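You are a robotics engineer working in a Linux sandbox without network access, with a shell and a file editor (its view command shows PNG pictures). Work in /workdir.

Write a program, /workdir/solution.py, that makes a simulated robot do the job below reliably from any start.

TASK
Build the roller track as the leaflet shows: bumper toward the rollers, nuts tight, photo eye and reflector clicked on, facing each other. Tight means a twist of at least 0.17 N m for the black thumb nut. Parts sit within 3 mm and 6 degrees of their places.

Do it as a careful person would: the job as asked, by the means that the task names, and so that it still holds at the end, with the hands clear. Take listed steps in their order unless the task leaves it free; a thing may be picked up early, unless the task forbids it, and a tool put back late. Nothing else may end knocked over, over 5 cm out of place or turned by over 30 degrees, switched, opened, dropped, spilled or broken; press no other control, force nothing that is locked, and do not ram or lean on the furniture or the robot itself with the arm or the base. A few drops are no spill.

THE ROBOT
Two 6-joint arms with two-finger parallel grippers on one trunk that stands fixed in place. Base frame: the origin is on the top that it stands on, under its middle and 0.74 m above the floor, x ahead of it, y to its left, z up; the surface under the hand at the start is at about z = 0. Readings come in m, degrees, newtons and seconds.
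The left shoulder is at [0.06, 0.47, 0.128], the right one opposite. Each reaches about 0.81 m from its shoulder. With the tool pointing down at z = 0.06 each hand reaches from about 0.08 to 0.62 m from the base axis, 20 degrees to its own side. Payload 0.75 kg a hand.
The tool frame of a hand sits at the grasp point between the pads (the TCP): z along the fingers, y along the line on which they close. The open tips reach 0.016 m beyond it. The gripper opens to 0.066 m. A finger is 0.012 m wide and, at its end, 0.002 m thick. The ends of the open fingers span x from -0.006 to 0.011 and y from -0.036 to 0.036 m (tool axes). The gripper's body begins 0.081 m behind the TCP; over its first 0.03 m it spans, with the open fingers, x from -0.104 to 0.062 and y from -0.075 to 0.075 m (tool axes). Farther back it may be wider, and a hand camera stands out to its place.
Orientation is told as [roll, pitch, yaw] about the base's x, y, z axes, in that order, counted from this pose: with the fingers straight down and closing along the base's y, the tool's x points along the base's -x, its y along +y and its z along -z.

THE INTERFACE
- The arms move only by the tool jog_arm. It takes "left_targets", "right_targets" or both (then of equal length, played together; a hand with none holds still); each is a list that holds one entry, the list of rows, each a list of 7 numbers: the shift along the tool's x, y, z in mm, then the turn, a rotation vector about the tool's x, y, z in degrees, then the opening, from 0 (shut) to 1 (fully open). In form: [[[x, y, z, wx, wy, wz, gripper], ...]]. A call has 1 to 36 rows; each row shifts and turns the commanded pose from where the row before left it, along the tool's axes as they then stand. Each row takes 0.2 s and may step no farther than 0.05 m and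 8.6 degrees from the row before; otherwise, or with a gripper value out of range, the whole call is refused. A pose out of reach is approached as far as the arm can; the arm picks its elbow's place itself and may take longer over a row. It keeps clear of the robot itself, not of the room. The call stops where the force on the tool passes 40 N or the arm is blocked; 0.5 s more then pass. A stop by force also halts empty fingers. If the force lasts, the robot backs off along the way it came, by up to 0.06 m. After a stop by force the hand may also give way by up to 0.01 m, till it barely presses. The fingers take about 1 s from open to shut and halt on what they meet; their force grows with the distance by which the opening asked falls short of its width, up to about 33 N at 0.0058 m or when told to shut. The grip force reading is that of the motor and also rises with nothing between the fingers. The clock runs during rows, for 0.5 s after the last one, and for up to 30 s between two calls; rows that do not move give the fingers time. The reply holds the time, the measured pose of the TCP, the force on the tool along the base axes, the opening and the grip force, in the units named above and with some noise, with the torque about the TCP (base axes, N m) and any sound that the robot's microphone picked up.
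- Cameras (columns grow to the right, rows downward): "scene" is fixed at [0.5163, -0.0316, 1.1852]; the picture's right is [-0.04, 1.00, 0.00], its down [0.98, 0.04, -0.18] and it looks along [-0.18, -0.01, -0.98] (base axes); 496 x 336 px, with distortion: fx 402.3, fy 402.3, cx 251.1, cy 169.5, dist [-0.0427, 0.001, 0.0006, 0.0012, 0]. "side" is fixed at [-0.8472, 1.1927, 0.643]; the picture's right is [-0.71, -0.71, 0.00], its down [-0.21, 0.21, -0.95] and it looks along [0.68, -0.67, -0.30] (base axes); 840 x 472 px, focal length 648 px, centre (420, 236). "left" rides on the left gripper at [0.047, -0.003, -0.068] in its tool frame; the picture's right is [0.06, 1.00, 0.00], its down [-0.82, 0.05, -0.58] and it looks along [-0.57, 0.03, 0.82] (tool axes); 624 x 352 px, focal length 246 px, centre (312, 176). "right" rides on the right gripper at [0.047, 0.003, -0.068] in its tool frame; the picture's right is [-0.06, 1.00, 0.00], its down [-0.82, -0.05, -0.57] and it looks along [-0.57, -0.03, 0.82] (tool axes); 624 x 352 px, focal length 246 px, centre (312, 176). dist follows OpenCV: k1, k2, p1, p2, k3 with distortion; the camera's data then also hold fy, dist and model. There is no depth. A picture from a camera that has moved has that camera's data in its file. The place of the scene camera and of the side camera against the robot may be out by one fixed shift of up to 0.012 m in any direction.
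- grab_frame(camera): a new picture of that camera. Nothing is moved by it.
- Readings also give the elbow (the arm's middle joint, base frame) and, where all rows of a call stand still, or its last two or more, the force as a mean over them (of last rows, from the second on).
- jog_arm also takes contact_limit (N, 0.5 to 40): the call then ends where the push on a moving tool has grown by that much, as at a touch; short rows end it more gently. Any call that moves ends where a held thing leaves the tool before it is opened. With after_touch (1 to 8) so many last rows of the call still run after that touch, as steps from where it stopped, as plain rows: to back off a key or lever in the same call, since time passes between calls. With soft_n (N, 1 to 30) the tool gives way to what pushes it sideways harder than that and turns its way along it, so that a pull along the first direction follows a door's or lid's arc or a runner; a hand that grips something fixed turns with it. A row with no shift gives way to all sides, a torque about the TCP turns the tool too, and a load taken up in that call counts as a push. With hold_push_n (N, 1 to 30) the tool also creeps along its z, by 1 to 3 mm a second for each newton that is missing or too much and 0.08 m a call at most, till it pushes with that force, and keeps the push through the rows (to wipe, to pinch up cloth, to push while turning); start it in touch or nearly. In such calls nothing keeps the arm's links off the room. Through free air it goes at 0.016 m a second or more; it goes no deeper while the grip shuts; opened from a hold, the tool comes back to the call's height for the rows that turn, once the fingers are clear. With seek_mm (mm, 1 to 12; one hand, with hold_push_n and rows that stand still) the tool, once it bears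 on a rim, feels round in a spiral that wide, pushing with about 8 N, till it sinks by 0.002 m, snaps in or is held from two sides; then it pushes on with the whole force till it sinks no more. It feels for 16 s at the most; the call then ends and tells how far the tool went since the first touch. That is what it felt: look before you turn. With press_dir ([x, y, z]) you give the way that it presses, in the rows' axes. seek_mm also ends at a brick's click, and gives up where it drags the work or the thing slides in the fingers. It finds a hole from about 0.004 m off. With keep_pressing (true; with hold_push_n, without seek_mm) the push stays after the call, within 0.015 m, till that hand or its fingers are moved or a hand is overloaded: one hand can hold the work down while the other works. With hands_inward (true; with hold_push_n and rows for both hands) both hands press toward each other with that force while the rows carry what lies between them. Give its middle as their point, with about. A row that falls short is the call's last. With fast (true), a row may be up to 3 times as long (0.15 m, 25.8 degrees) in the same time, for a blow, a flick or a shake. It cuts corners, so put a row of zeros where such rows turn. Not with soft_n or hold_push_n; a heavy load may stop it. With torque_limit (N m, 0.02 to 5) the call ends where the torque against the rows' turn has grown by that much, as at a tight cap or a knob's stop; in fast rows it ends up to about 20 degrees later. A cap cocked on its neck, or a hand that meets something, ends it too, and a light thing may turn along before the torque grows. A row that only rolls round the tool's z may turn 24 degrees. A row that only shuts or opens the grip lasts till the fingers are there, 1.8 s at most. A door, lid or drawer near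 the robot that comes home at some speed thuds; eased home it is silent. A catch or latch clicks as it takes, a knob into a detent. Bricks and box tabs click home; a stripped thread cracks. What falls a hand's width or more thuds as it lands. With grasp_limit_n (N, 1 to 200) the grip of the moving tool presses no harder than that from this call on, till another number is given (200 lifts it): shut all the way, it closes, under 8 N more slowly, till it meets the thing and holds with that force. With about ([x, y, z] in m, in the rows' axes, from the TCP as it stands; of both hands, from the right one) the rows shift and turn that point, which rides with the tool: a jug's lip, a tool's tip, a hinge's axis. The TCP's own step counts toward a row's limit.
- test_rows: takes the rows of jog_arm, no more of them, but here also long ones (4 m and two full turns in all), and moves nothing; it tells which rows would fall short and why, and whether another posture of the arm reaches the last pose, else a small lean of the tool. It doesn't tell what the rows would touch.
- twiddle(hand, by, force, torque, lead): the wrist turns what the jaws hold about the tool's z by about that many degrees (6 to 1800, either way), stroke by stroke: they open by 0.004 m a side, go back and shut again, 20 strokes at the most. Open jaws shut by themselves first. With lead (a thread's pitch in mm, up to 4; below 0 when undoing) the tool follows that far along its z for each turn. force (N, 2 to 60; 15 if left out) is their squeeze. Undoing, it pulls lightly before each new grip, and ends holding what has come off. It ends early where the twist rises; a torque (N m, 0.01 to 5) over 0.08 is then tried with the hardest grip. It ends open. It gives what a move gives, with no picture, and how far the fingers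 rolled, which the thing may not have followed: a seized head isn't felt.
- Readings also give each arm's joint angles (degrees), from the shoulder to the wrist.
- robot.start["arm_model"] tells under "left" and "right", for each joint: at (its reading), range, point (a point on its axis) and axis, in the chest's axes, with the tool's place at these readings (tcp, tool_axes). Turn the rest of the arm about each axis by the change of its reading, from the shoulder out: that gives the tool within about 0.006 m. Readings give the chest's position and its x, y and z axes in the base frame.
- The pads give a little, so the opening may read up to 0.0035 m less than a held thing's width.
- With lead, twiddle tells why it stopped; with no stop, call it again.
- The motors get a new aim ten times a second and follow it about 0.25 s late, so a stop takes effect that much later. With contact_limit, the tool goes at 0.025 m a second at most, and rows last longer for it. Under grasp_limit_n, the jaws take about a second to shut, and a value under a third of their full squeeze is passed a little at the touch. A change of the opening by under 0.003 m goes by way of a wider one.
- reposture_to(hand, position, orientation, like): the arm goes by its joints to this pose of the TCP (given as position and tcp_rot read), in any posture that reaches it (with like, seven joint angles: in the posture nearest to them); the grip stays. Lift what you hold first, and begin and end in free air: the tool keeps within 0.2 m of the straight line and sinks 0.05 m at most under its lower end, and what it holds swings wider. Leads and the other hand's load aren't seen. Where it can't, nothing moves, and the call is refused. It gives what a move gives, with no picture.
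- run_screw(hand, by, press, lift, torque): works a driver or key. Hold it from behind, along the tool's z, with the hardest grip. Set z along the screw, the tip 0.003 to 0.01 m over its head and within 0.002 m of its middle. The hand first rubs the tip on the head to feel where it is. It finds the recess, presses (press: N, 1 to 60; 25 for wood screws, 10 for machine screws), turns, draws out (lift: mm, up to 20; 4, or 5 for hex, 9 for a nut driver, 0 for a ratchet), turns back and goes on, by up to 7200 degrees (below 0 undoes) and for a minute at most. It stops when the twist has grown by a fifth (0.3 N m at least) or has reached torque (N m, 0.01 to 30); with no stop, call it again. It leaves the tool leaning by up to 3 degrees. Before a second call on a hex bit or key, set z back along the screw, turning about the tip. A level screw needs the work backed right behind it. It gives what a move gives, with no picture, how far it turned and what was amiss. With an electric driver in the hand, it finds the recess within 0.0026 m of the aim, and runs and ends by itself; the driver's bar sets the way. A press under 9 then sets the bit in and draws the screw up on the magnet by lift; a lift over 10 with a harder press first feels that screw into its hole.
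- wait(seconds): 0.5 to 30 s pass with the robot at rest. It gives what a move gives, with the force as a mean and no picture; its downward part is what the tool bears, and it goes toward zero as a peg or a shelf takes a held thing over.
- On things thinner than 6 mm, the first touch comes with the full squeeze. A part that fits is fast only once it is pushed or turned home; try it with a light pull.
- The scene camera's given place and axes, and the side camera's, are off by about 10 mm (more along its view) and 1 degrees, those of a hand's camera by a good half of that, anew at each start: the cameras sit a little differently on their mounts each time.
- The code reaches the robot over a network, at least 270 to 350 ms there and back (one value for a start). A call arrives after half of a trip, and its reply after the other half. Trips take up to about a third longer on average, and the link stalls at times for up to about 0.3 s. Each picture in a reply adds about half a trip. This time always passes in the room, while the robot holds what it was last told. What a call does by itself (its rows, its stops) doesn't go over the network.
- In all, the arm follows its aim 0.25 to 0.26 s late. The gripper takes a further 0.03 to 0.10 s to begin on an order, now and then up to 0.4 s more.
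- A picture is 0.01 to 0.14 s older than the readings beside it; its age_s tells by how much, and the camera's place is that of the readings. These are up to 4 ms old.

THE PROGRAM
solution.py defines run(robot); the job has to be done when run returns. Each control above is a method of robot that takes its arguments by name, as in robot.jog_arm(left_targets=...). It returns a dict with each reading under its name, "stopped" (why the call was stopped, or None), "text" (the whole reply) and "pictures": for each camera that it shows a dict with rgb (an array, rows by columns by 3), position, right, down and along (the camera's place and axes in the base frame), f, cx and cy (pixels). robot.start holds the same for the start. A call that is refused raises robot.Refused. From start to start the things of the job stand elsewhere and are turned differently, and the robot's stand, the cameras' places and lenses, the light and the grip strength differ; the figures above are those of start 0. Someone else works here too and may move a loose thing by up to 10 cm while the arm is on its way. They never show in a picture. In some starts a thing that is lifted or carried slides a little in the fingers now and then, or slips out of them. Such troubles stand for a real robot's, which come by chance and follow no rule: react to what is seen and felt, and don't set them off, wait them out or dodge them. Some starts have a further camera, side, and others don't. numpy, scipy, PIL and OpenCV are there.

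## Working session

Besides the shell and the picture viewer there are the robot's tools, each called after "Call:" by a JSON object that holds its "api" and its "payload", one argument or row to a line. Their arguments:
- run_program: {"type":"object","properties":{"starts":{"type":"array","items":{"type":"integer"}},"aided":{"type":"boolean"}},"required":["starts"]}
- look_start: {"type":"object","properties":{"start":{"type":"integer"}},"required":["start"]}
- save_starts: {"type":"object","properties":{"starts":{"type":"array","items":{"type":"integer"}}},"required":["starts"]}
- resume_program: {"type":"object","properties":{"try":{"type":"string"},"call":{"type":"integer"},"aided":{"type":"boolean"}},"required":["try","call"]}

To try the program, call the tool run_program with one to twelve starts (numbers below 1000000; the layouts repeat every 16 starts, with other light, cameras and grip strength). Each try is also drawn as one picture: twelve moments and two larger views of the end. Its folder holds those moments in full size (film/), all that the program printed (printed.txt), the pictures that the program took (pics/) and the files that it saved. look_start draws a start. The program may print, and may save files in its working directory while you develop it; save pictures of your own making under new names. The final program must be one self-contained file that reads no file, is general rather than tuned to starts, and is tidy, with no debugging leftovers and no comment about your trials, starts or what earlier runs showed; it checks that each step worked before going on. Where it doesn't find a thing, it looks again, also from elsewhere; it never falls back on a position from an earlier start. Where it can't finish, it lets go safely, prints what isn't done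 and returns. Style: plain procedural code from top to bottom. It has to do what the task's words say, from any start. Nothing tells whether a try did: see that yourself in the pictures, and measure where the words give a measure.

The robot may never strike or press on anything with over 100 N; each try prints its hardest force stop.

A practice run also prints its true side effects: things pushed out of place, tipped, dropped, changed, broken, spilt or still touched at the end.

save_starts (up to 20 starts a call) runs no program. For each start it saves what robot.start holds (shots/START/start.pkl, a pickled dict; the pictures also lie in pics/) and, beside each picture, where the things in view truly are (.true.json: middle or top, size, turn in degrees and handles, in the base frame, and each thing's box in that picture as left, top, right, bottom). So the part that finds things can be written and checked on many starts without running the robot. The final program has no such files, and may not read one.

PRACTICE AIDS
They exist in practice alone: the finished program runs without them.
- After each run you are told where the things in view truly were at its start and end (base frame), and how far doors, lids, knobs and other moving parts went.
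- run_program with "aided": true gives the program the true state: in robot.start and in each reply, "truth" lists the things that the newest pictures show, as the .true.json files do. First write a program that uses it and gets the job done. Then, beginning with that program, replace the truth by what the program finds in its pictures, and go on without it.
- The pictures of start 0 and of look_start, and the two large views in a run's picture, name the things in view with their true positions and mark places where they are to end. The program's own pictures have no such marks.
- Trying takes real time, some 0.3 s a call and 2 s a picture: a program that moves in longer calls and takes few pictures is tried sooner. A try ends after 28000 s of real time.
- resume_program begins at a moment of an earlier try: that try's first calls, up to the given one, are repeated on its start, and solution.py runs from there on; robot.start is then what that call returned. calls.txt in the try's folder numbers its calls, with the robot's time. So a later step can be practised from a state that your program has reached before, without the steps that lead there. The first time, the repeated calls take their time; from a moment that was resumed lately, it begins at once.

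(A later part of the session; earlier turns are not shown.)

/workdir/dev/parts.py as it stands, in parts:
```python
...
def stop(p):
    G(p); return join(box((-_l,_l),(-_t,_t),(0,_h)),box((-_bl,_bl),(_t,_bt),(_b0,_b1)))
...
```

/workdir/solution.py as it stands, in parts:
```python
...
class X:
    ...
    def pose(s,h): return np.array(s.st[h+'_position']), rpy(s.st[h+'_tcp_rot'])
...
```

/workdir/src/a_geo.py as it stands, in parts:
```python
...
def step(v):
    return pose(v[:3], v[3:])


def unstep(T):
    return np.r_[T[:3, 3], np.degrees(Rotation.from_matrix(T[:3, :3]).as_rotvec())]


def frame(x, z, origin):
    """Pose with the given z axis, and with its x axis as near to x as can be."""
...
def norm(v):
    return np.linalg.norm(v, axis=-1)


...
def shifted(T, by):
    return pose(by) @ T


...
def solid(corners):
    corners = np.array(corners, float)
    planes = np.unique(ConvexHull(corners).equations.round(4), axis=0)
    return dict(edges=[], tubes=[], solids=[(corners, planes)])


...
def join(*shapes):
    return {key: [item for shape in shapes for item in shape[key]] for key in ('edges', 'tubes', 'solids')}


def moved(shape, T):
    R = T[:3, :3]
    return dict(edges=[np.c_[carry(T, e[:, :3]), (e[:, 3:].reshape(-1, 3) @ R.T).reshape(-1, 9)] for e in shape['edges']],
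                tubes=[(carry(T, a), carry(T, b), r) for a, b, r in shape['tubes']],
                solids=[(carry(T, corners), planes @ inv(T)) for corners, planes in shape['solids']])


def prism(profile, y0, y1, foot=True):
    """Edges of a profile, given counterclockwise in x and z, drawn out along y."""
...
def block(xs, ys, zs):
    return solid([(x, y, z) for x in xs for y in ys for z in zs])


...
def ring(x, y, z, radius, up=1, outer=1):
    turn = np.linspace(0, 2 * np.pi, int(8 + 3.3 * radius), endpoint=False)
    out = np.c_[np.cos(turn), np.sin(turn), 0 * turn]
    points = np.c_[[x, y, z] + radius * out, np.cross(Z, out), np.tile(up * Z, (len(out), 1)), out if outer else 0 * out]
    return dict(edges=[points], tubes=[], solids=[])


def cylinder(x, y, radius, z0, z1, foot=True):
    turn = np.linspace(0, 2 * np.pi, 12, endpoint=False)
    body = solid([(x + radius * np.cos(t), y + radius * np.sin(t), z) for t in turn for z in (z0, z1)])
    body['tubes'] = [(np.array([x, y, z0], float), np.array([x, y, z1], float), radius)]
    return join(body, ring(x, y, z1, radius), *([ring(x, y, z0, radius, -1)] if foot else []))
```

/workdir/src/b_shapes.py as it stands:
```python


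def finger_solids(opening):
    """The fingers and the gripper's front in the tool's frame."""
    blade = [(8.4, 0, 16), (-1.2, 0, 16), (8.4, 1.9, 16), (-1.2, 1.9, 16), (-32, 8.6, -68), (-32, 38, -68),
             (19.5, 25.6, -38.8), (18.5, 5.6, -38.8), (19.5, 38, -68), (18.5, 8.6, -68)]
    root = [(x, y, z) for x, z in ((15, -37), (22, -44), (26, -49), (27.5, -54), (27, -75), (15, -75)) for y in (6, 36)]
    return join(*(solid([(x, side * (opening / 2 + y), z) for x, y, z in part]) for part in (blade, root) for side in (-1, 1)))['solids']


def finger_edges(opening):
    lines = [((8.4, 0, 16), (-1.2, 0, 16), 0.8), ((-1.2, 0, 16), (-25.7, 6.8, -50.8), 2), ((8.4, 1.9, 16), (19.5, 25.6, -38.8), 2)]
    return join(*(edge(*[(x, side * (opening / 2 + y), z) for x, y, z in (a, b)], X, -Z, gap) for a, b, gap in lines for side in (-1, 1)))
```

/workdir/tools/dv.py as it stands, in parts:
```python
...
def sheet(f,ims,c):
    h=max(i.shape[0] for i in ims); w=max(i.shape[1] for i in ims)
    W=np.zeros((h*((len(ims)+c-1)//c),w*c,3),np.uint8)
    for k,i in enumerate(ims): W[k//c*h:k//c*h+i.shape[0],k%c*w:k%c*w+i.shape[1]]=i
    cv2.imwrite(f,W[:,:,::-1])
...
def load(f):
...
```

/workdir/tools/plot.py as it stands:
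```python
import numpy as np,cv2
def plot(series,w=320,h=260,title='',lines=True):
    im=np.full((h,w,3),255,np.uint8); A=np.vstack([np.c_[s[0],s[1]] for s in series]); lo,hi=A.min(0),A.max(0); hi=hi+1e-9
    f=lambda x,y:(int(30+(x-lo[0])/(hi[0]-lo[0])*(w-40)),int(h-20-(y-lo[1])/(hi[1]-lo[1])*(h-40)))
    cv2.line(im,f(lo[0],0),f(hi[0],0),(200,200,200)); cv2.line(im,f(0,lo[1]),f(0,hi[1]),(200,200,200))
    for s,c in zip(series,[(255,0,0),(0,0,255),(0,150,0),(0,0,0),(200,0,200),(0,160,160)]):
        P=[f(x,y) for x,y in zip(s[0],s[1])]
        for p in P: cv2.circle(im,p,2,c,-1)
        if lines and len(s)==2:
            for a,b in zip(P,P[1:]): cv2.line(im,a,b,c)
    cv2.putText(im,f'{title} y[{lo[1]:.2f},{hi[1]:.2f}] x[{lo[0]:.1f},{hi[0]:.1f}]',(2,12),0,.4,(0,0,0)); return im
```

View /workdir/v/a.png

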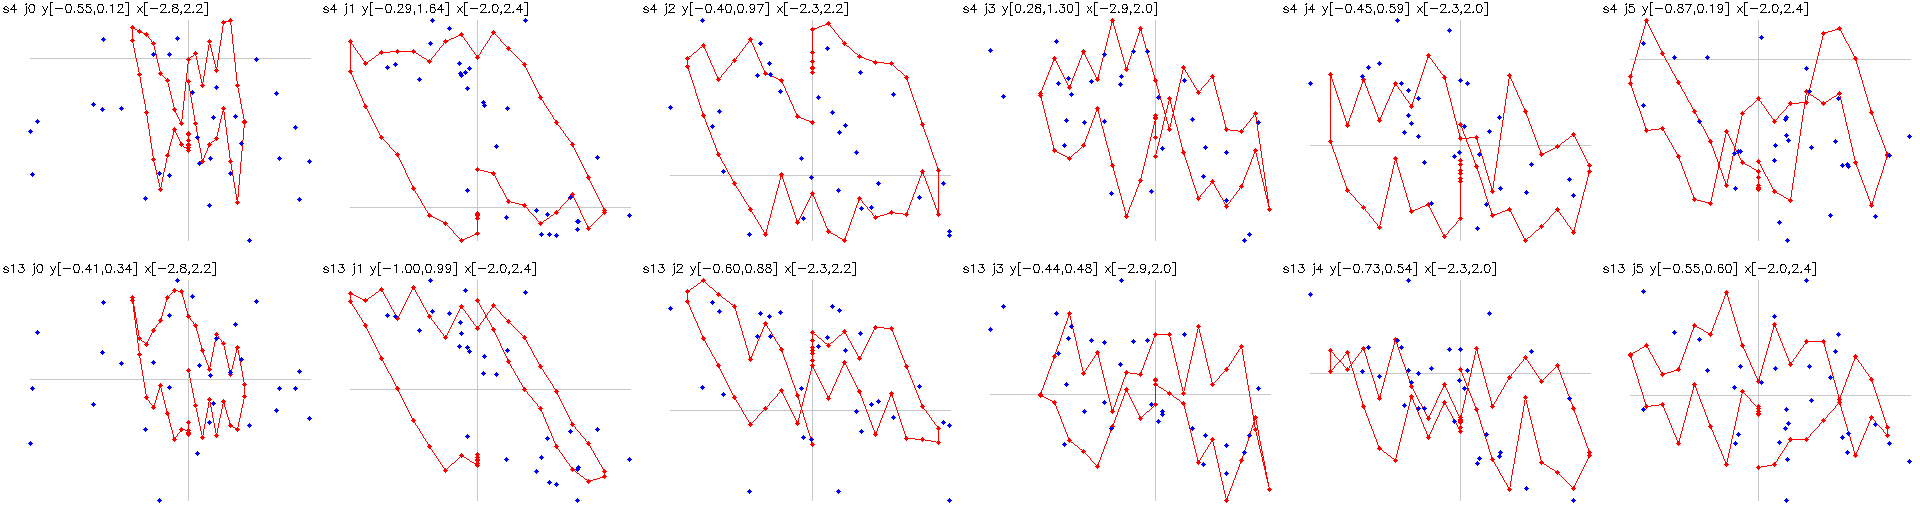

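```bash
cd /workdir
cat >> src/b_shapes.py <<'EOF'


def bed_shape():
    """The origin lies on the table amid the four studs, and x points to the end stop."""
    pieces = [box((-150, 176.7), (-75.3, 75.3), (0.3, 9.4))]
    for side in (-1, 1):
        post = [(151, 59), (158.3, 59), (158.3, 68.7), (165.5, 68.7), (165.5, 59), (172.8, 59), (172.8, 74.8), (151, 74.8)]
        pieces += [box((-142.4, 142.4), (58 * side, 72 * side), (9.4, 18.1), False),
                   box((28, 56), (75.3 * side, 109 * side), (0.3, 9)),
                   cylinder(42, 97 * side, 7, 9, 36.7), cylinder(42, 97 * side, 3.75, 36.7, 45.5),
                   cylinder(-105, 65 * side, 2.7, 18, 66), cylinder(105, 65 * side, 2.7, 18, 66),
                   moved(prism([(x, y * side) for x, y in post[::side]], -42, -9.4), pose(turn=(-90, 0, 0))),
                   block((151, 158.3), (59 * side, 74.8 * side), (9, 42)), block((165.5, 172.8), (59 * side, 74.8 * side), (9, 42)),
                   block((158.3, 165.5), (68.7 * side, 74.8 * side), (9, 42))]
    return join(*pieces)


def strip_shape():
    notches = 35 * (np.arange(8) - 3.5)
    profile = [(-142.5, 0), (142.5, 0), (142.5, 20)]
    for x in notches[::-1]:
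        profile += [(x + 5.5, 20), (x + 3.7, 18), (x + 3.7, 9), (x - 3.7, 9), (x - 3.7, 18), (x - 5.5, 20)]
    teeth = zip(np.r_[-142.5, notches + 3.7], np.r_[notches - 3.7, 142.5])
    return join(prism(profile + [(-142.5, 20)], -7, 7), block((-142.5, 142.5), (-7, 7), (0, 9)),
                *(solid([(x, y, z) for x, z in ((a, 9), (b, 9), (a, 18), (b, 18), (a + 1.8, 20), (b - 1.8, 20)) for y in (-7, 7)]) for a, b in teeth),
                *(ring(x, 0, z, 3.3, up, 0) for x in (-105, 105) for z, up in ((0, -1), (20, 1))))


ALONG_X = pose(turn=(0, 90, 0))
BED = bed_shape()
STRIP = strip_shape()
RAIL = join(box((-142.5, 142.5), (-7, 7), (0, 12)), *(ring(x, 0, z, 3.3, up, 0) for x in (-105, 105) for z, up in ((0, -1), (12, 1))))
ROLLER = join(moved(cylinder(0, 0, 10, -54, 54), ALONG_X), *(moved(cylinder(0, 0, 3, 54, 69, False), pose(turn=(0, a, 0))) for a in (90, -90)))
STOP = join(box((-68, 68), (-3, 3), (0, 52)), box((-40, 40), (3, 9), (33.2, 47)))
NUT = join(cylinder(0, 0, 11.6, 4, 13), ring(0, 0, 13, 3.15, 1, 0))
EYE = join(box((-9.8, 9.8), (-12.7, 12.7), (0, 35.6)), moved(cylinder(0, 0, 7, 9.8, 12.8), pose((0, 0, 26)) @ ALONG_X))
EOF
cat > src/d_arm.py <<'EOF'


# ---------------------------------------------------------------- the arms and what is known of them

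HANDS = ('left', 'right')
SHOULDER = dict(left=np.array([60, 470, 128.0]), right=np.array([60, -470, 128.0]))
MOUNT = dict(left=frame([0.06, 0.9982, 0], [-0.574, 0.0345, 0.818], [47.1, -3.0, -68.6]),
             right=frame([-0.06, 0.9982, 0], [-0.574, -0.0345, 0.818], [46.8, 2.85, -67.9]))
SLACK = np.array([0.12, 0.65, 0.42, 0.2, 0.25, 0.25])   # friction lets each joint rest this many degrees from its aim
LOCAL = np.array([0.4, 0.4, 0.4, 0.12, 0.12, 0.12])     # what offsets of the joints leave unexplained
ERRORS = dict(left=slice(0, 15), right=slice(15, 30))   # of each arm: six joint offsets, a shift of its base, a local error
arms = {}
world = {}


def joints(hand, T):
    wrist = T[:3, 3] - 199.8 * T[:3, 2] - SHOULDER[hand]
    waist = np.arctan2(wrist[1], wrist[0])
    bend = np.arccos(np.clip((wrist @ wrist - 306 ** 2 - 300 ** 2) / (2 * 306 * 300), -1, 1))
    lift = np.arctan2(norm(wrist[:2]), wrist[2]) - np.arctan2(300 * np.sin(bend), 306 + 300 * np.cos(bend))
    R = cv2.Rodrigues(-(lift + bend) * Y)[0] @ cv2.Rodrigues(-waist * Z)[0] @ T[:3, :3]
    return np.degrees([waist, lift, bend, np.arctan2(R[1, 2], R[0, 2]), np.arccos(np.clip(R[2, 2], -1, 1)), np.arctan2(R[2, 1], -R[2, 0])])


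def links(hand, angles):
    """The pose behind each joint's link. The last is the tool's."""
    poses = [pose(SHOULDER[hand])]
    for axis, turn, length in zip((Z, Y, Y, Z, Y, Z), angles, (0, 306, 300, 0, 0, 199.8)):
        poses.append(poses[-1] @ pose(turn=axis * turn) @ pose(length * Z))
    return poses


def true_pose(hand, read):
    error = world['errors'][ERRORS[hand]]
    return shifted(links(hand, joints(hand, read) + error[:6])[-1], error[6:9]) @ step(error[9:])


def joints_for(hand, T):
    """The joint readings at which the tool truly is at T."""
    error = world['errors'][ERRORS[hand]]
    return joints(hand, shifted(T @ inv(step(error[9:])), -error[6:9])) - error[:6]


def tool(hand):
    return true_pose(hand, arms[hand]['read'])


def leeway(hand, T):
    """Degrees that the joints have left to their limits at T."""
    angles = joints_for(hand, T)
    return min((angles - [-150, -90, 18, -100, 12, -173]).min(), ([150, 80, 160, 100, 124, 173] - angles).min())


def note(reply):
    for hand in HANDS:
        if hand + '_position' in reply:
            read = pose(np.array(reply[hand + '_position']) * 1000)
            read[:3, :3] = Rotation.from_euler('xyz', reply[hand + '_tcp_rot'], degrees=True).as_matrix() * [-1, 1, -1]
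            arms[hand].update(read=read, opening=reply[hand + '_opening'] * 1000, force=np.array(reply[hand + '_ft_force']))
    return reply


def lag(hand):
    """How far each joint trails its aim, within what friction allows."""
    arm = arms[hand]
    behind = joints(hand, arm['aim']) - joints(hand, arm['read']) + arm['sag']
    arm['sag'] = arm['sag'] - (behind - behind.clip(-SLACK, SLACK))
    return behind.clip(-SLACK, SLACK)


def play(hand, aims, grip=None, **options):
    """Sends the aims as rows. Gives the reply to the last call."""
    arm = arms[hand]
    arm['grip'] = arm['grip'] if grip is None else float(np.clip(grip / 66, 0, 1))
    for first in range(0, len(aims), 36):
        part = aims[first:first + 36]
        rows = [unstep(inv(a) @ b).round(4).tolist() + [arm['grip']] for a, b in zip([arm['aim']] + part, part)]
        reply = note(world['robot'].jog_arm(**{hand + '_targets': [rows]}, **options))
        arm['aim'] = part[-1]
        if reply['stopped']:
            break
    return reply


def spaced(poses, mm, degrees):
    """Poses along the straight legs between the given ones, in steps no longer than these."""
    out = []
    for a, b in zip(poses, poses[1:]):
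        leg = unstep(inv(a) @ b)
        count = int(max(norm(leg[:3]) / mm, norm(leg[3:]) / degrees)) + 1
        out += [a @ step(leg * (k + 1) / count) for k in range(count)]
    return out


def follow(hand, path, grip=None, mm=45.0, **options):
    """Moves the tool through true poses. Each joint's aim leads by what its friction takes."""
    arm = arms[hand]
    behind = lag(hand)
    at = joints(hand, arm['read'])
    aims = [arm['aim']]
    for T in spaced([tool(hand)] + path, mm * 0.8, 6.5):
        wanted = joints_for(hand, T)
        behind = (behind + (wanted - at) * SLACK / 0.03).clip(-SLACK, SLACK)
        at = wanted
        aims.append(links(hand, wanted + behind - arm['sag'])[-1])
    return play(hand, spaced(aims, 49, 8.5), grip, **options)
EOF
cat > tools/mk.py <<'EOF'
# mk.py experiment.py : solution.py = src/* + dev/hook.py + experiment
import glob,sys
s=''.join(open(f).read() for f in sorted(glob.glob('/workdir/src/*.py')))
if len(sys.argv)>1: s+='\n\n'+open('/workdir/dev/hook.py').read()+'\n\n'+''.join(open(f).read() for f in sys.argv[1:])
compile(s,'solution.py','exec'); open('/workdir/solution.py','w').write(s)
EOF
cat > dev/hook.py <<'EOF'
import pickle,time,sys,traceback
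np.set_printoptions(precision=2,suppress=True,linewidth=200)
_LOG=open('log.txt','w',buffering=1)
def log(*a): print(*a,file=_LOG)
EOF
cat > dev/e4.py <<'EOF'
def down(x,y,z,yaw=0,pitch=0): return pose((x,y,z),(0,0,yaw))@pose(turn=(0,180+pitch,0))
def run(robot):
    world.update(robot=robot,errors=np.zeros(33))
    for h in HANDS: arms[h]=dict(grip=1.0,sag=np.zeros(6))
    note(robot.start)
    for h in HANDS: arms[h]['aim']=arms[h]['read']
    rng=np.random.default_rng(0); rec=[]
    h='left'; G=down(300,20,150,-30)
    follow(h,[G])
    # tiny ramps
    for k in range(30):
        play(h,[shifted(arms[h]['aim'],(.2,0,0))]); log('ramp',joints(h,arms[h]['read'])-joints(h,arms[h]['aim']),arms[h]['read'][:3,3])
    for n in range(10):
        G=down(300+rng.normal()*20,20+rng.normal()*20,130+rng.normal()*20,-30+rng.normal()*10)
        for k in range(7):
            r=follow(h,[G]); log(n,k,unstep(inv(G)@tool(h)),lag(h),arms[h]['sag'])
    log(robot.test_rows(left_targets=[[[0,0,0,0,0,0,1]]])['text'])
EOF
python tools/mk.py dev/e4.py
```

```text
(no output)
```

Call:
{"api": "run_program", "payload": {
  "starts": [0],
  "aided": true
}}

```text
start 0: the program ran to its end; ended at 106 s after 102 calls; force stops 0; side effects: none; picture: runs/006_start0/film.png
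truly, at the start (base frame, m): roller track bed middle [0.335, -0.007, 0.033], turned 9.0 degrees; white bearing strip middle [0.426, 0.314, 0.018], turned 178.0 degrees; teal guide rail middle [0.36, 0.393, 0.014], turned 0.0 degrees; white bearing strip middle [0.458, 0.251, 0.018], turned 0.0 degrees; teal guide rail middle [0.36, 0.348, 0.014], turned 0.0 degrees; steel roller middle [0.275, -0.299, 0.018], turned -110.0 degrees; steel roller middle [0.201, -0.189, 0.01], turned 85.0 degrees; steel roller middle [0.573, -0.467, 0.01], turned 151.0 degrees; steel roller middle [0.371, -0.294, 0.018], turned 0.0 degrees; steel roller middle [0.56, -0.332, 0.01], turned -57.0 degrees; steel roller middle [0.446, -0.519, 0.01], turned -173.0 degrees; orange brake roller middle [0.074, -0.285, 0.01], turned 172.0 degrees; orange brake roller middle [0.411, -0.171, 0.014], turned 178.0 degrees; yellow end stop middle [0.426, 0.208, 0.034], turned -90.0 degrees; black thumb nut middle [0.207, -0.469, 0.007], turned 162.0 degrees; black thumb nut middle [0.321, -0.222, 0.015], turned -150.0 degrees
truly, at the end (base frame, m): roller track bed middle [0.335, -0.007, 0.033], turned 9.0 degrees; white bearing strip middle [0.426, 0.314, 0.018], turned 178.0 degrees; teal guide rail middle [0.36, 0.393, 0.014], turned 0.0 degrees; white bearing strip middle [0.458, 0.251, 0.018], turned 0.0 degrees; teal guide rail middle [0.36, 0.348, 0.014], turned 0.0 degrees; steel roller middle [0.275, -0.299, 0.018], turned -110.0 degrees; steel roller middle [0.201, -0.189, 0.01], turned 85.0 degrees; steel roller middle [0.573, -0.467, 0.01], turned 151.0 degrees; steel roller middle [0.371, -0.294, 0.018], turned 0.0 degrees; steel roller middle [0.56, -0.332, 0.01], turned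 -57.0 degrees; steel roller middle [0.446, -0.519, 0.01], turned -173.0 degrees; orange brake roller middle [0.074, -0.285, 0.01], turned 172.0 degrees; orange brake roller middle [0.411, -0.171, 0.014], turned 178.0 degrees; yellow end stop middle [0.426, 0.208, 0.034], turned -90.0 degrees; black thumb nut middle [0.207, -0.469, 0.007], turned 162.0 degrees; black thumb nut middle [0.321, -0.222, 0.015], turned -150.0 degrees
```

```bash
cd /workdir && cat runs/006_start0/log.txt
```

```text
ramp [-0.04 -0.35 -0.31  0.2  -0.01 -0.21] [300.   19.2 146.7]
ramp [-0.04 -0.32 -0.3   0.15  0.04 -0.21] [300.   19.3 146.4]
ramp [-0.04 -0.28 -0.18  0.13  0.1  -0.21] [299.8  19.8 145.4]
ramp [-0.06 -0.3  -0.12  0.13  0.06 -0.23] [299.8  19.8 145.3]
ramp [-0.08 -0.29 -0.14  0.13  0.07 -0.25] [299.9  19.7 145.3]
ramp [-0.1  -0.31 -0.08  0.13  0.03 -0.27] [299.9  19.7 145.2]
ramp [-0.11 -0.34 -0.04  0.13  0.02 -0.29] [299.9  19.7 145.2]
ramp [-0.13 -0.35  0.    0.13 -0.01 -0.2 ] [300.   19.7 145.1]
ramp [-0.13 -0.36  0.03  0.13 -0.02 -0.21] [300.1  19.7 145.1]
ramp [-0.15 -0.38  0.07  0.13 -0.04 -0.23] [300.1  19.7 145.1]
ramp [-0.16 -0.4   0.11  0.13 -0.06 -0.24] [300.2  19.7 145. ]
ramp [-0.17 -0.41  0.13  0.13 -0.07 -0.24] [300.3  19.7 145. ]
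ramp [-0.17 -0.36  0.06  0.08  0.03 -0.24] [300.3  19.7 144.9]
ramp [-0.21 -0.31 -0.04  0.08  0.08 -0.28] [300.3  19.4 145. ]
ramp [-0.23 -0.34  0.01  0.08  0.06 -0.3 ] [300.3  19.4 145. ]
ramp [-0.24 -0.35  0.05  0.08  0.03 -0.31] [300.4  19.4 144.9]
ramp [-0.11 -0.34  0.07  0.08  0.   -0.18] [301.6  19.9 144.7]
ramp [-0.13 -0.37  0.13  0.08 -0.04 -0.2 ] [301.6  19.9 144.6]
ramp [-0.12 -0.26  0.14  0.11 -0.02 -0.09] [302.   20.1 143.6]
ramp [-0.12 -0.24  0.09  0.11  0.02 -0.19] [302.2  20.  143.7]
ramp [-0.13 -0.25  0.09  0.11  0.03 -0.2 ] [302.3  20.  143.8]
ramp [-0.16 -0.21 -0.02  0.14  0.23 -0.23] [302.2  20.2 144. ]
ramp [-0.16 -0.26 -0.13  0.11  0.26 -0.12] [302.5  19.9 145. ]
ramp [-0.14 -0.23 -0.21  0.11  0.31 -0.2 ] [302.9  19.9 145.2]
ramp [-0.08 -0.2  -0.08  0.06  0.23 -0.15] [303.3  20.2 144.2]
ramp [-0.1  -0.2  -0.08  0.06  0.23 -0.17] [303.3  20.1 144.2]
ramp [-0.14 -0.26  0.04  0.11  0.1  -0.21] [303.4  20.  144.2]
ramp [-0.15 -0.25 -0.    0.11  0.12 -0.22] [303.5  19.9 144.3]
ramp [-0.13 -0.14 -0.24  0.11  0.24 -0.1 ] [304.1  19.6 144.5]
ramp [-0.13 -0.14 -0.26  0.11  0.26 -0.2 ] [304.3  19.6 144.6]
0 0 [-0.64 -0.97 -1.19 -0.2   0.   -0.05] [-0.   -0.65  0.42 -0.2  -0.25 -0.08] [-0.01  0.37 -0.86  0.17  0.61  0.  ]
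0 1 [ 0.32 -0.7   5.51 -0.1   0.3   0.05] [ 0.12 -0.65 -0.06 -0.12  0.25  0.25] [-0.07  0.71 -0.86  0.17  0.61 -0.  ]
0 2 [ 0.3   0.11  2.41 -0.1  -0.    0.05] [ 0.12 -0.63 -0.42  0.12  0.25  0.24] [-0.11  0.71 -0.37  0.17  0.19 -0.  ]
0 3 [-0.02 -0.28 -2.39  0.1   0.    0.05] [ 0.11 -0.18  0.02 -0.12 -0.14  0.14] [-0.11  0.71 -0.37  0.17  0.19 -0.  ]
0 4 [-0.71  0.55  0.91  0.1  -0.2  -0.15] [-0.    0.18  0.04  0.18  0.23 -0.18] [-0.11  0.71 -0.37  0.17  0.19 -0.  ]
0 5 [-0.24  0.98 -0.39 -0.1   0.1   0.05] [-0.12  0.61 -0.28 -0.02  0.01  0.11] [-0.01  0.71 -0.37  0.17  0.19 -0.  ]
0 6 [ 0.19  0.52 -1.39 -0.1   0.1   0.05] [-0.12 -0.21  0.42 -0.2  -0.25 -0.25] [ 0.01  0.71 -0.65  0.2   0.6   0.07]
1 0 [ 0.25 -0.45  1.18  0.3  -0.1   0.27] [-0.12 -0.45 -0.13 -0.04  0.25 -0.25] [ 0.02  0.71 -0.65  0.2   0.46  0.35]
1 1 [ 1.13  0.5   1.68 -0.1   0.   -0.33] [-0.05  0.65 -0.42  0.13  0.25  0.16] [0.02 0.49 0.04 0.2  0.07 0.35]
1 2 [ 0.64 -0.81 -2.32  0.3  -0.1  -0.33] [ 0.12  0.65 -0.35 -0.05  0.23  0.25] [-0.04  0.26  0.04  0.2   0.07 -0.03]
1 3 [-0.67  0.54 -0.32 -0.1  -0.1   0.07] [0.08 0.62 0.42 0.06 0.02 0.14] [-0.04  0.26 -0.06  0.2   0.07 -0.03]
1 4 [ 0.49 -0.65  0.88  0.2   0.2  -0.03] [-0.1   0.04  0.3   0.08 -0.12 -0.25] [-0.04  0.26 -0.06  0.2   0.07 -0.03]
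1 5 [-0.49  0.15  0.18 -0.1  -0.1  -0.03] [-0.11 -0.65 -0.36  0.06  0.25 -0.18] [-0.04  0.32 -0.06  0.2   0.06 -0.03]
1 6 [ 0.25  0.41 -0.12 -0.1   0.1   0.17] [-0.1  -0.65  0.42 -0.2   0.08 -0.05] [-0.04  0.33 -0.1   0.21  0.06 -0.03]
2 0 [ 1.37 -0.88 -0.77 -0.    0.    0.01] [ 0.04  0.65 -0.42 -0.2  -0.25  0.25] [-0.04  0.16  0.06  0.21  0.08 -0.18]
2 1 [-0.4  -2.18  0.43  0.1  -0.1   0.21] [ 0.12  0.35  0.02 -0.18 -0.25  0.19] [-0.2   0.16  0.06  0.21  0.08 -0.18]
2 2 [-1.33 -0.16  0.33 -0.    0.    0.01] [ 0.05 -0.65  0.42 -0.01 -0.25 -0.25] [-0.2   0.47 -0.44  0.21  0.26 -0.1 ]
2 3 [-1.19 -0.12  0.23  0.    0.   -0.19] [-0.12 -0.65  0.42 -0.01 -0.25 -0.13] [-0.13  0.75 -0.88  0.21  0.42 -0.1 ]
2 4 [-0.16  0.68  3.33 -0.1   0.1  -0.09] [-0.12 -0.65 -0.02 -0.03  0.16  0.25] [-0.07  0.86 -0.88  0.21  0.42 -0.13]
2 5 [ 0.51  0.64  2.13 -0.2   0.2   0.01] [-0.12 -0.65 -0.42 -0.2   0.25  0.23] [-0.07  0.94 -0.62  0.25  0.35 -0.13]
2 6 [ 0.26  0.21 -0.47 -0.1   0.1   0.01] [-0.11 -0.65 -0.27 -0.2  -0.    0.08] [-0.07  0.98 -0.62  0.28  0.35 -0.13]
3 0 [ 0.8  -0.27 -0.02  0.3  -0.   -0.02] [-0.12 -0.42  0.04  0.07  0.05  0.19] [-0.03  0.98 -0.62  0.28  0.35 -0.13]
3 1 [ 0.6   1.28  0.88 -0.2  -0.3  -0.02] [-0.08  0.65 -0.42 -0.13  0.25 -0.13] [-0.03  0.65  0.1   0.28 -0.2  -0.13]
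3 2 [ 1.51  0.33  0.58 -0.    0.    0.38] [ 0.11  0.65 -0.42 -0.2   0.25 -0.07] [-0.03  0.36  0.7   0.28 -0.51 -0.13]
3 3 [-0.08 -0.6  -3.62  0.2  -0.2  -0.02] [ 0.12  0.65 -0.16 -0.12 -0.   -0.22] [-0.06  0.1   0.7   0.28 -0.51 -0.13]
3 4 [-1.54 -0.37 -3.42 -0.   -0.4  -0.12] [ 0.12  0.65  0.42 -0.   -0.25  0.25] [-0.09  0.03  0.15  0.28 -0.24 -0.13]
3 5 [ 0.64 -0.14  1.28 -0.2   0.5  -0.12] [ 0.12  0.31  0.42 -0.12 -0.25  0.25] [-0.11  0.03 -0.18  0.28  0.28 -0.26]
3 6 [-0.71  0.39  2.08 -0.2   0.1   0.38] [ 0.09 -0.65  0.42  0.07 -0.24 -0.13] [-0.11  0.34 -0.3   0.28  0.28 -0.26]
4 0 [ 0.46 -0.24  0.53 -0.    0.1   0.03] [ 0.12  0.62 -0.42 -0.13  0.25 -0.25] [-0.14  0.34 -0.24  0.28  0.27 -0.26]
4 1 [-0.1   0.27 -0.47 -0.1  -0.1  -0.17] [ 0.12  0.07 -0.39  0.06  0.19 -0.04] [-0.16  0.34 -0.24  0.28  0.27 -0.26]
4 2 [-1.04 -0.88 -0.67  0.4   0.    0.33] [-0.    0.56  0.27  0.09 -0.17 -0.21] [-0.16  0.34 -0.24  0.28  0.27 -0.26]
4 3 [-1.45  0.65  0.53 -0.   -0.1  -0.07] [-0.12 -0.65  0.42  0.13  0.25 -0.25] [-0.02  0.43 -0.29  0.28  0.16 -0.2 ]
4 4 [ 0.34  0.01  1.13 -0.2   0.   -0.07] [-0.04 -0.65  0.32 -0.2   0.25 -0.09] [-0.02  0.5  -0.29  0.42  0.13 -0.2 ]
4 5 [ 1.97 -0.78  0.43 -0.    0.4   0.53] [ 0.12 -0.65 -0.42  0.07  0.02 -0.18] [-0.13  0.54 -0.28  0.42  0.13 -0.2 ]
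4 6 [ 0.12 -0.01 -0.57 -0.    0.    0.33] [ 0.12 -0.63 -0.35  0.2  -0.25 -0.25] [-0.14  0.54 -0.28  0.42  0.22  0.11]
5 0 [-1.33 -0.71  0.5   0.1  -0.2  -0.38] [ 0.11 -0.65  0.42  0.17 -0.04  0.25] [-0.14  0.71 -0.46  0.42  0.22 -0.27]
5 1 [-0.26 -0.13  0.2   0.1   0.    0.22] [ 0.05 -0.65  0.42  0.04  0.25 -0.02] [-0.14  0.74 -0.46  0.42  0.14 -0.27]
5 2 [ 1.04  0.68  0.1  -0.    0.1   0.22] [-0.12 -0.45  0.08  0.2   0.25 -0.25] [-0.14  0.74 -0.46  0.37  0.08 -0.03]
5 3 [ 1.22  0.59 -0.5   0.    0.1  -0.08] [-0.12  0.65 -0.42  0.2   0.22 -0.17] [-0.14  0.5  -0.17  0.31  0.08 -0.03]
5 4 [-1.02 -0.09 -1.    0.2  -0.3   0.22] [-0.12  0.65 -0.41  0.2   0.23 -0.02] [-0.08  0.38 -0.17  0.31  0.08 -0.03]
5 5 [-0.48  0.99 -0.7  -0.2  -0.2  -0.19] [-0.12  0.65 -0.34 -0.09  0.23 -0.03] [-0.07  0.29 -0.17  0.31  0.08 -0.03]
5 6 [-0.7  -0.58  0.1  -0.    0.1   0.02] [-0.12  0.4  -0.02 -0.14 -0.18  0.21] [-0.06  0.29 -0.17  0.31  0.08 -0.03]
6 0 [-0.81  1.59  1.63  0.    0.2  -0.12] [-0.1   0.41 -0.31  0.2   0.2   0.14] [-0.06  0.29 -0.17  0.24  0.08 -0.03]
6 1 [-1.45  1.59  1.23 -0.1   0.1  -0.12] [-0.12 -0.65  0.42  0.14 -0.25 -0.25] [ 0.14  0.62 -0.51  0.24  0.21  0.05]
6 2 [ 0.79 -2.3   3.53 -0.1   0.1  -0.02] [ 0.12 -0.65  0.11 -0.2   0.14  0.06] [ 0.09  0.83 -0.51  0.29  0.21  0.05]
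6 3 [ 2.05 -2.03  1.23 -0.1   0.2  -0.02] [ 0.12 -0.58 -0.42 -0.2   0.25  0.25] [-0.21  0.83 -0.15  0.32  0.15 -0.27]
6 4 [-0.04  1.74 -1.57  0.3   0.1  -0.12] [-0.12  0.65 -0.42  0.12  0.1   0.04] [-0.14  0.64 -0.13  0.32  0.15 -0.27]
6 5 [-2.06  1.32 -3.17  0.3  -0.3  -0.12] [-0.12  0.65  0.12  0.2  -0.25 -0.25] [ 0.14  0.6  -0.13  0.14  0.34 -0.09]
6 6 [-2.25 -0.97 -1.77  0.2  -0.5  -0.12] [-0.11  0.55  0.42  0.2  -0.12 -0.13] [ 0.14  0.6  -0.64  0.13  0.34 -0.09]
7 0 [ 1.3  -0.46  2.41 -0.4  -0.    0.11] [ 0.12 -0.65  0.03 -0.2  -0.02 -0.05] [ 0.12  0.65 -0.64  0.15  0.34 -0.09]
7 1 [ 2.36  0.29  2.31 -0.1   0.4   0.01] [ 0.12 -0.55 -0.42 -0.08  0.25  0.25] [ 0.06  0.65 -0.03  0.15  0.22 -0.12]
7 2 [-0.93 -0.25 -2.69  0.1  -0.3   0.41] [ 0.12  0.65 -0.11  0.14  0.13 -0.15] [ 0.06  0.53 -0.03  0.15  0.22 -0.12]
7 3 [-1.29 -1.2  -1.99  0.4  -0.4   0.21] [ 0.09  0.65  0.42 -0.05 -0.01 -0.25] [ 0.06  0.42 -0.24  0.15  0.22  0.12]
7 4 [ 1.77  0.66  3.51 -0.1   0.5  -0.09] [ 0.    0.57 -0.12  0.2   0.25 -0.22] [ 0.06  0.42 -0.24 -0.02  0.08  0.12]
7 5 [ 1.32  1.65  3.01 -0.6   0.2  -0.19] [-0.04 -0.65 -0.42 -0.2   0.25  0.25] [ 0.06  0.46  0.28 -0.   -0.   -0.04]
7 6 [-0.15 -0.14 -0.79 -0.1  -0.1   0.21] [ 0.12 -0.64 -0.28 -0.2   0.14  0.12] [-0.    0.46  0.28  0.14 -0.   -0.04]
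8 0 [-0.31 -0.65 -1.91  0.2  -0.5  -0.05] [ 0.12 -0.34 -0.42 -0.2   0.25 -0.1 ] [-0.09  0.46  0.44  0.26 -0.37 -0.04]
8 1 [ 0.01 -0.02 -4.61  0.4  -0.1  -0.05] [ 0.01  0.65 -0.1   0.07 -0.1   0.17] [-0.09  0.12  0.44  0.26 -0.37 -0.04]
8 2 [-1.07  0.07 -0.41 -0.1   0.   -0.15] [-0.12  0.42  0.42  0.12 -0.25 -0.14] [-0.05  0.12 -0.02  0.26 -0.08 -0.04]
8 3 [-0.26 -1.23  1.69 -0.    0.2   0.15] [-0.07 -0.65  0.42 -0.08 -0.25  0.14] [-0.05  0.5  -0.33  0.26  0.01 -0.04]
8 4 [ 0.01 -0.25  1.59 -0.2   0.1  -0.05] [ 0.12 -0.65  0.42  0.09 -0.25 -0.13] [-0.11  0.72 -0.39  0.26  0.06 -0.04]
8 5 [ 0.45 -0.24  0.39 -0.1   0.1  -0.05] [ 0.12 -0.65  0.42 -0.2  -0.25  0.25] [-0.18  0.79 -0.43  0.29  0.16 -0.15]
8 6 [ 0.45  0.2  -0.61  0.2   0.1  -0.05] [ 0.04 -0.5   0.28  0.02 -0.23  0.2 ] [-0.18  0.79 -0.43  0.29  0.16 -0.15]
9 0 [ 0.04  0.81 -1.82  0.1  -0.1  -0.07] [-0.12  0.65 -0.42  0.19  0.24 -0.24] [-0.12  0.5  -0.29  0.29  0.16 -0.15]
9 1 [-0.71 -0.02 -1.02  0.1  -0.1  -0.07] [-0.12  0.65 -0.24  0.13  0.13 -0.14] [-0.07  0.49 -0.29  0.29  0.16 -0.15]
9 2 [-0.12  0.23  1.38 -0.1   0.1   0.13] [-0.12  0.54  0.34  0.08 -0.2  -0.21] [-0.04  0.49 -0.29  0.29  0.16 -0.15]
9 3 [ 0.31 -0.09 -0.22 -0.1   0.1   0.13] [-0.09 -0.65 -0.23  0.14 -0.05 -0.25] [-0.04  0.58 -0.29  0.29  0.16 -0.04]
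9 4 [ 0.04 -0.33  0.28 -0.1   0.   -0.17] [ 0.08 -0.65  0.42  0.13 -0.25 -0.03] [-0.04  0.7  -0.44  0.29  0.27 -0.04]
9 5 [ 0.7  -0.2   0.48  0.    0.2  -0.17] [ 0.12 -0.65  0.39 -0.05 -0.25  0.25] [-0.05  0.74 -0.44  0.29  0.34 -0.22]
9 6 [-1.06 -0.96  0.08  0.2  -0.4   0.34] [ 0.12 -0.64  0.01  0.04  0.19 -0.03] [-0.1   0.74 -0.44  0.29  0.34 -0.22]
every row is in reach
```

```bash
cd /workdir && cat > dev/e5.py <<'EOF'
def down(x,y,z,yaw=0,pitch=0): return pose((x,y,z),(0,0,yaw))@pose(turn=(0,180+pitch,0))
def run(robot):
    world.update(robot=robot,errors=np.zeros(33))
    for h in HANDS: arms[h]=dict(grip=1.0,sag=np.zeros(6))
    note(robot.start)
    for h in HANDS: arms[h]['aim']=arms[h]['read']
    rec=[]; h='left'; G=down(300,20,150,-30)
    def go(tag,T,still=0,mm=40):
        r=play(h,spaced([arms[h]['aim'],T],mm,8)+[T]*still); rec.append((tag,r['time'],T,arms[h]['read'],r[h+'_joint angles'],r[h+'_ft_force']))
    go('x',G)
    for k in range(8): go('x',shifted(G,(0,0,20))); go('rep',G)
    for k in range(8): go('x',shifted(G,(0,0,20))); go('repstill',G,3)
    for k in range(8): go('x',shifted(G,(0,0,20))); go('repslow',G,0,2)
    for k in range(60): go('rz',shifted(G,(0,0,-.3*k)))
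    for k in range(60): go('rx',shifted(G,(.2*k,.1*k,-18)))
    pickle.dump(rec,open('rec.pkl','wb'))
EOF
python tools/mk.py dev/e5.py
```

```text
(no output)
```

Call:
{"api": "run_program", "payload": {
  "starts": [0],
  "aided": true
}}

```text
start 0: the program ran to its end; ended at 191 s after 169 calls; force stops 0; side effects: none; picture: runs/007_start0/film.png
truly, at the start (base frame, m): roller track bed middle [0.335, -0.007, 0.033], turned 9.0 degrees; white bearing strip middle [0.426, 0.314, 0.018], turned 178.0 degrees; teal guide rail middle [0.36, 0.393, 0.014], turned 0.0 degrees; white bearing strip middle [0.458, 0.251, 0.018], turned 0.0 degrees; teal guide rail middle [0.36, 0.348, 0.014], turned 0.0 degrees; steel roller middle [0.275, -0.299, 0.018], turned -110.0 degrees; steel roller middle [0.201, -0.189, 0.01], turned 85.0 degrees; steel roller middle [0.573, -0.467, 0.01], turned 151.0 degrees; steel roller middle [0.371, -0.294, 0.018], turned 0.0 degrees; steel roller middle [0.56, -0.332, 0.01], turned -57.0 degrees; steel roller middle [0.446, -0.519, 0.01], turned -173.0 degrees; orange brake roller middle [0.074, -0.285, 0.01], turned 172.0 degrees; orange brake roller middle [0.411, -0.171, 0.014], turned 178.0 degrees; yellow end stop middle [0.426, 0.208, 0.034], turned -90.0 degrees; black thumb nut middle [0.207, -0.469, 0.007], turned 162.0 degrees; black thumb nut middle [0.321, -0.222, 0.015], turned -150.0 degrees
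truly, at the end (base frame, m): roller track bed middle [0.335, -0.007, 0.033], turned 9.0 degrees; white bearing strip middle [0.426, 0.314, 0.018], turned 178.0 degrees; teal guide rail middle [0.36, 0.393, 0.014], turned 0.0 degrees; white bearing strip middle [0.458, 0.251, 0.018], turned 0.0 degrees; teal guide rail middle [0.36, 0.348, 0.014], turned 0.0 degrees; steel roller middle [0.275, -0.299, 0.018], turned -110.0 degrees; steel roller middle [0.201, -0.189, 0.01], turned 85.0 degrees; steel roller middle [0.573, -0.467, 0.01], turned 151.0 degrees; steel roller middle [0.371, -0.294, 0.018], turned 0.0 degrees; steel roller middle [0.56, -0.332, 0.01], turned -57.0 degrees; steel roller middle [0.446, -0.519, 0.01], turned -173.0 degrees; orange brake roller middle [0.074, -0.285, 0.01], turned 172.0 degrees; orange brake roller middle [0.411, -0.171, 0.014], turned 178.0 degrees; yellow end stop middle [0.426, 0.208, 0.034], turned -90.0 degrees; black thumb nut middle [0.207, -0.469, 0.007], turned 162.0 degrees; black thumb nut middle [0.321, -0.222, 0.015], turned -150.0 degrees
```

```bash
cd /workdir && cat > /tmp/t.py <<'EOF'
exec(open('/workdir/tools/dv.py').read()); exec(open('tools/plot.py').read())
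rec=pickle.load(open('runs/007_start0/rec.pkl','rb'))
for r in rec:
    if r[0].startswith('rep'): print(r[0],r[3][:3,3]-r[2][:3,3],unstep(r[3]@inv(r[2]))[3:],r[4])
ims=[]
for tag in('rz','rx'):
    R=[r for r in rec if r[0]==tag]; d=np.array([joints('left',r[2]) for r in R]); m=np.array([joints('left',r[3]) for r in R]); k=np.arange(len(R))
    for j in range(6): ims.append(plot([(k,d[:,j]-d[0,j]),(k,m[:,j]-d[0,j])],title=f'{tag} j{j}'))
    e=np.array([np.r_[r[3][:3,3]-r[2][:3,3],unstep(r[3]@inv(r[2]))[3:]] for r in R])
    for j in range(6): ims.append(plot([(k,e[:,j])],title=f'{tag} cart{j}'))
sheet('v/a.png',ims,6)
EOF
python /tmp/t.py
```

```text
rep [-0.2 -1.1  2.2] [-0.01 -0.22  0.1 ] [62.0, 32.3, 0.0, 57.4, -0.2, 90.3, 32.1]
rep [ 0.4 -1.   1.7] [-0.01 -0.22  0.1 ] [62.0, 32.3, 0.0, 57.5, -0.2, 90.2, 32.1]
rep [-0.1 -0.7  1.4] [ 0.04 -0.14  0.1 ] [62.0, 32.3, 0.0, 57.5, -0.2, 90.2, 32.1]
rep [ 0.  -0.9  3.2] [-0.06 -0.31  0.1 ] [62.0, 32.3, 0.0, 57.2, -0.2, 90.5, 32.0]
rep [ 0.3 -1.3  3.8] [-0.15 -0.26  0.1 ] [62.0, 32.3, 0.0, 57.1, -0.2, 90.5, 32.0]
rep [ 0.  -0.1  1. ] [ 0.17 -0.1   0.1 ] [62.0, 32.3, 0.0, 57.6, -0.2, 90.3, 32.0]
rep [-0.2 -0.4  0.6] [ 0.17 -0.1   0.1 ] [62.0, 32.3, 0.0, 57.6, -0.2, 90.2, 32.0]
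rep [ 0.1 -0.3  0.5] [ 0.12 -0.19  0.1 ] [62.0, 32.3, 0.0, 57.7, -0.2, 90.1, 32.0]
repstill [-0.2 -0.1 -1.5] [ 0.17 -0.1  -0.  ] [62.0, 32.2, 0.0, 58.1, -0.2, 89.8, 32.0]
repstill [-0.1  0.  -0.1] [ 0.26 -0.15 -0.  ] [62.0, 32.2, 0.0, 57.9, -0.2, 90.1, 32.0]
repstill [ 0.1 -0.3  1.7] [ 0.12 -0.19  0.  ] [62.0, 32.2, 0.0, 57.5, -0.2, 90.3, 32.0]
repstill [ 0.2 -0.3  1. ] [ 0.12 -0.19  0.  ] [62.0, 32.2, 0.0, 57.7, -0.2, 90.1, 32.0]
repstill [ 0.2 -0.4  2.4] [-0.01 -0.22  0.  ] [62.0, 32.2, 0.0, 57.4, -0.2, 90.4, 32.0]
repstill [ 0.2 -0.6  2.3] [-0.01 -0.22  0.  ] [62.0, 32.2, 0.0, 57.4, -0.2, 90.3, 32.0]
repstill [ 0.6 -0.9  3.9] [-0.06 -0.31  0.  ] [62.0, 32.2, 0.0, 57.1, -0.2, 90.5, 32.0]
repstill [ 0.1 -0.6  0.9] [-0.01 -0.22  0.  ] [62.0, 32.2, 0.0, 57.6, -0.2, 90.1, 32.0]
repslow [ 0.3 -0.6  0.5] [ 0.07 -0.27  0.  ] [62.0, 32.3, 0.0, 57.7, -0.2, 90.1, 32.0]
repslow [ 0.3 -0.6  1.8] [ 0.07 -0.27  0.  ] [62.0, 32.3, 0.0, 57.5, -0.2, 90.3, 32.0]
repslow [ 0.4 -0.9  2.3] [-0.06 -0.31  0.  ] [62.0, 32.3, 0.0, 57.4, -0.2, 90.3, 32.0]
repslow [-0.2  0.  -0.2] [ 0.26 -0.15 -0.  ] [62.0, 32.3, 0.0, 57.8, -0.2, 90.1, 32.0]
repslow [ 0.3 -0.9  3.4] [-0.06 -0.31  0.  ] [62.0, 32.2, 0.0, 57.1, -0.2, 90.4, 32.0]
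repslow [-0.2  0.   1. ] [ 0.17 -0.1  -0.  ] [62.0, 32.3, 0.0, 57.6, -0.2, 90.3, 32.0]
repslow [ 0.1 -0.3  1.8] [ 0.12 -0.19  0.  ] [62.0, 32.3, 0.0, 57.4, -0.2, 90.4, 32.0]
repslow [ 0.6 -1.2  4.3] [-0.2  -0.35 -0.  ] [62.0, 32.3, 0.0, 57.0, -0.2, 90.5, 32.0]
```

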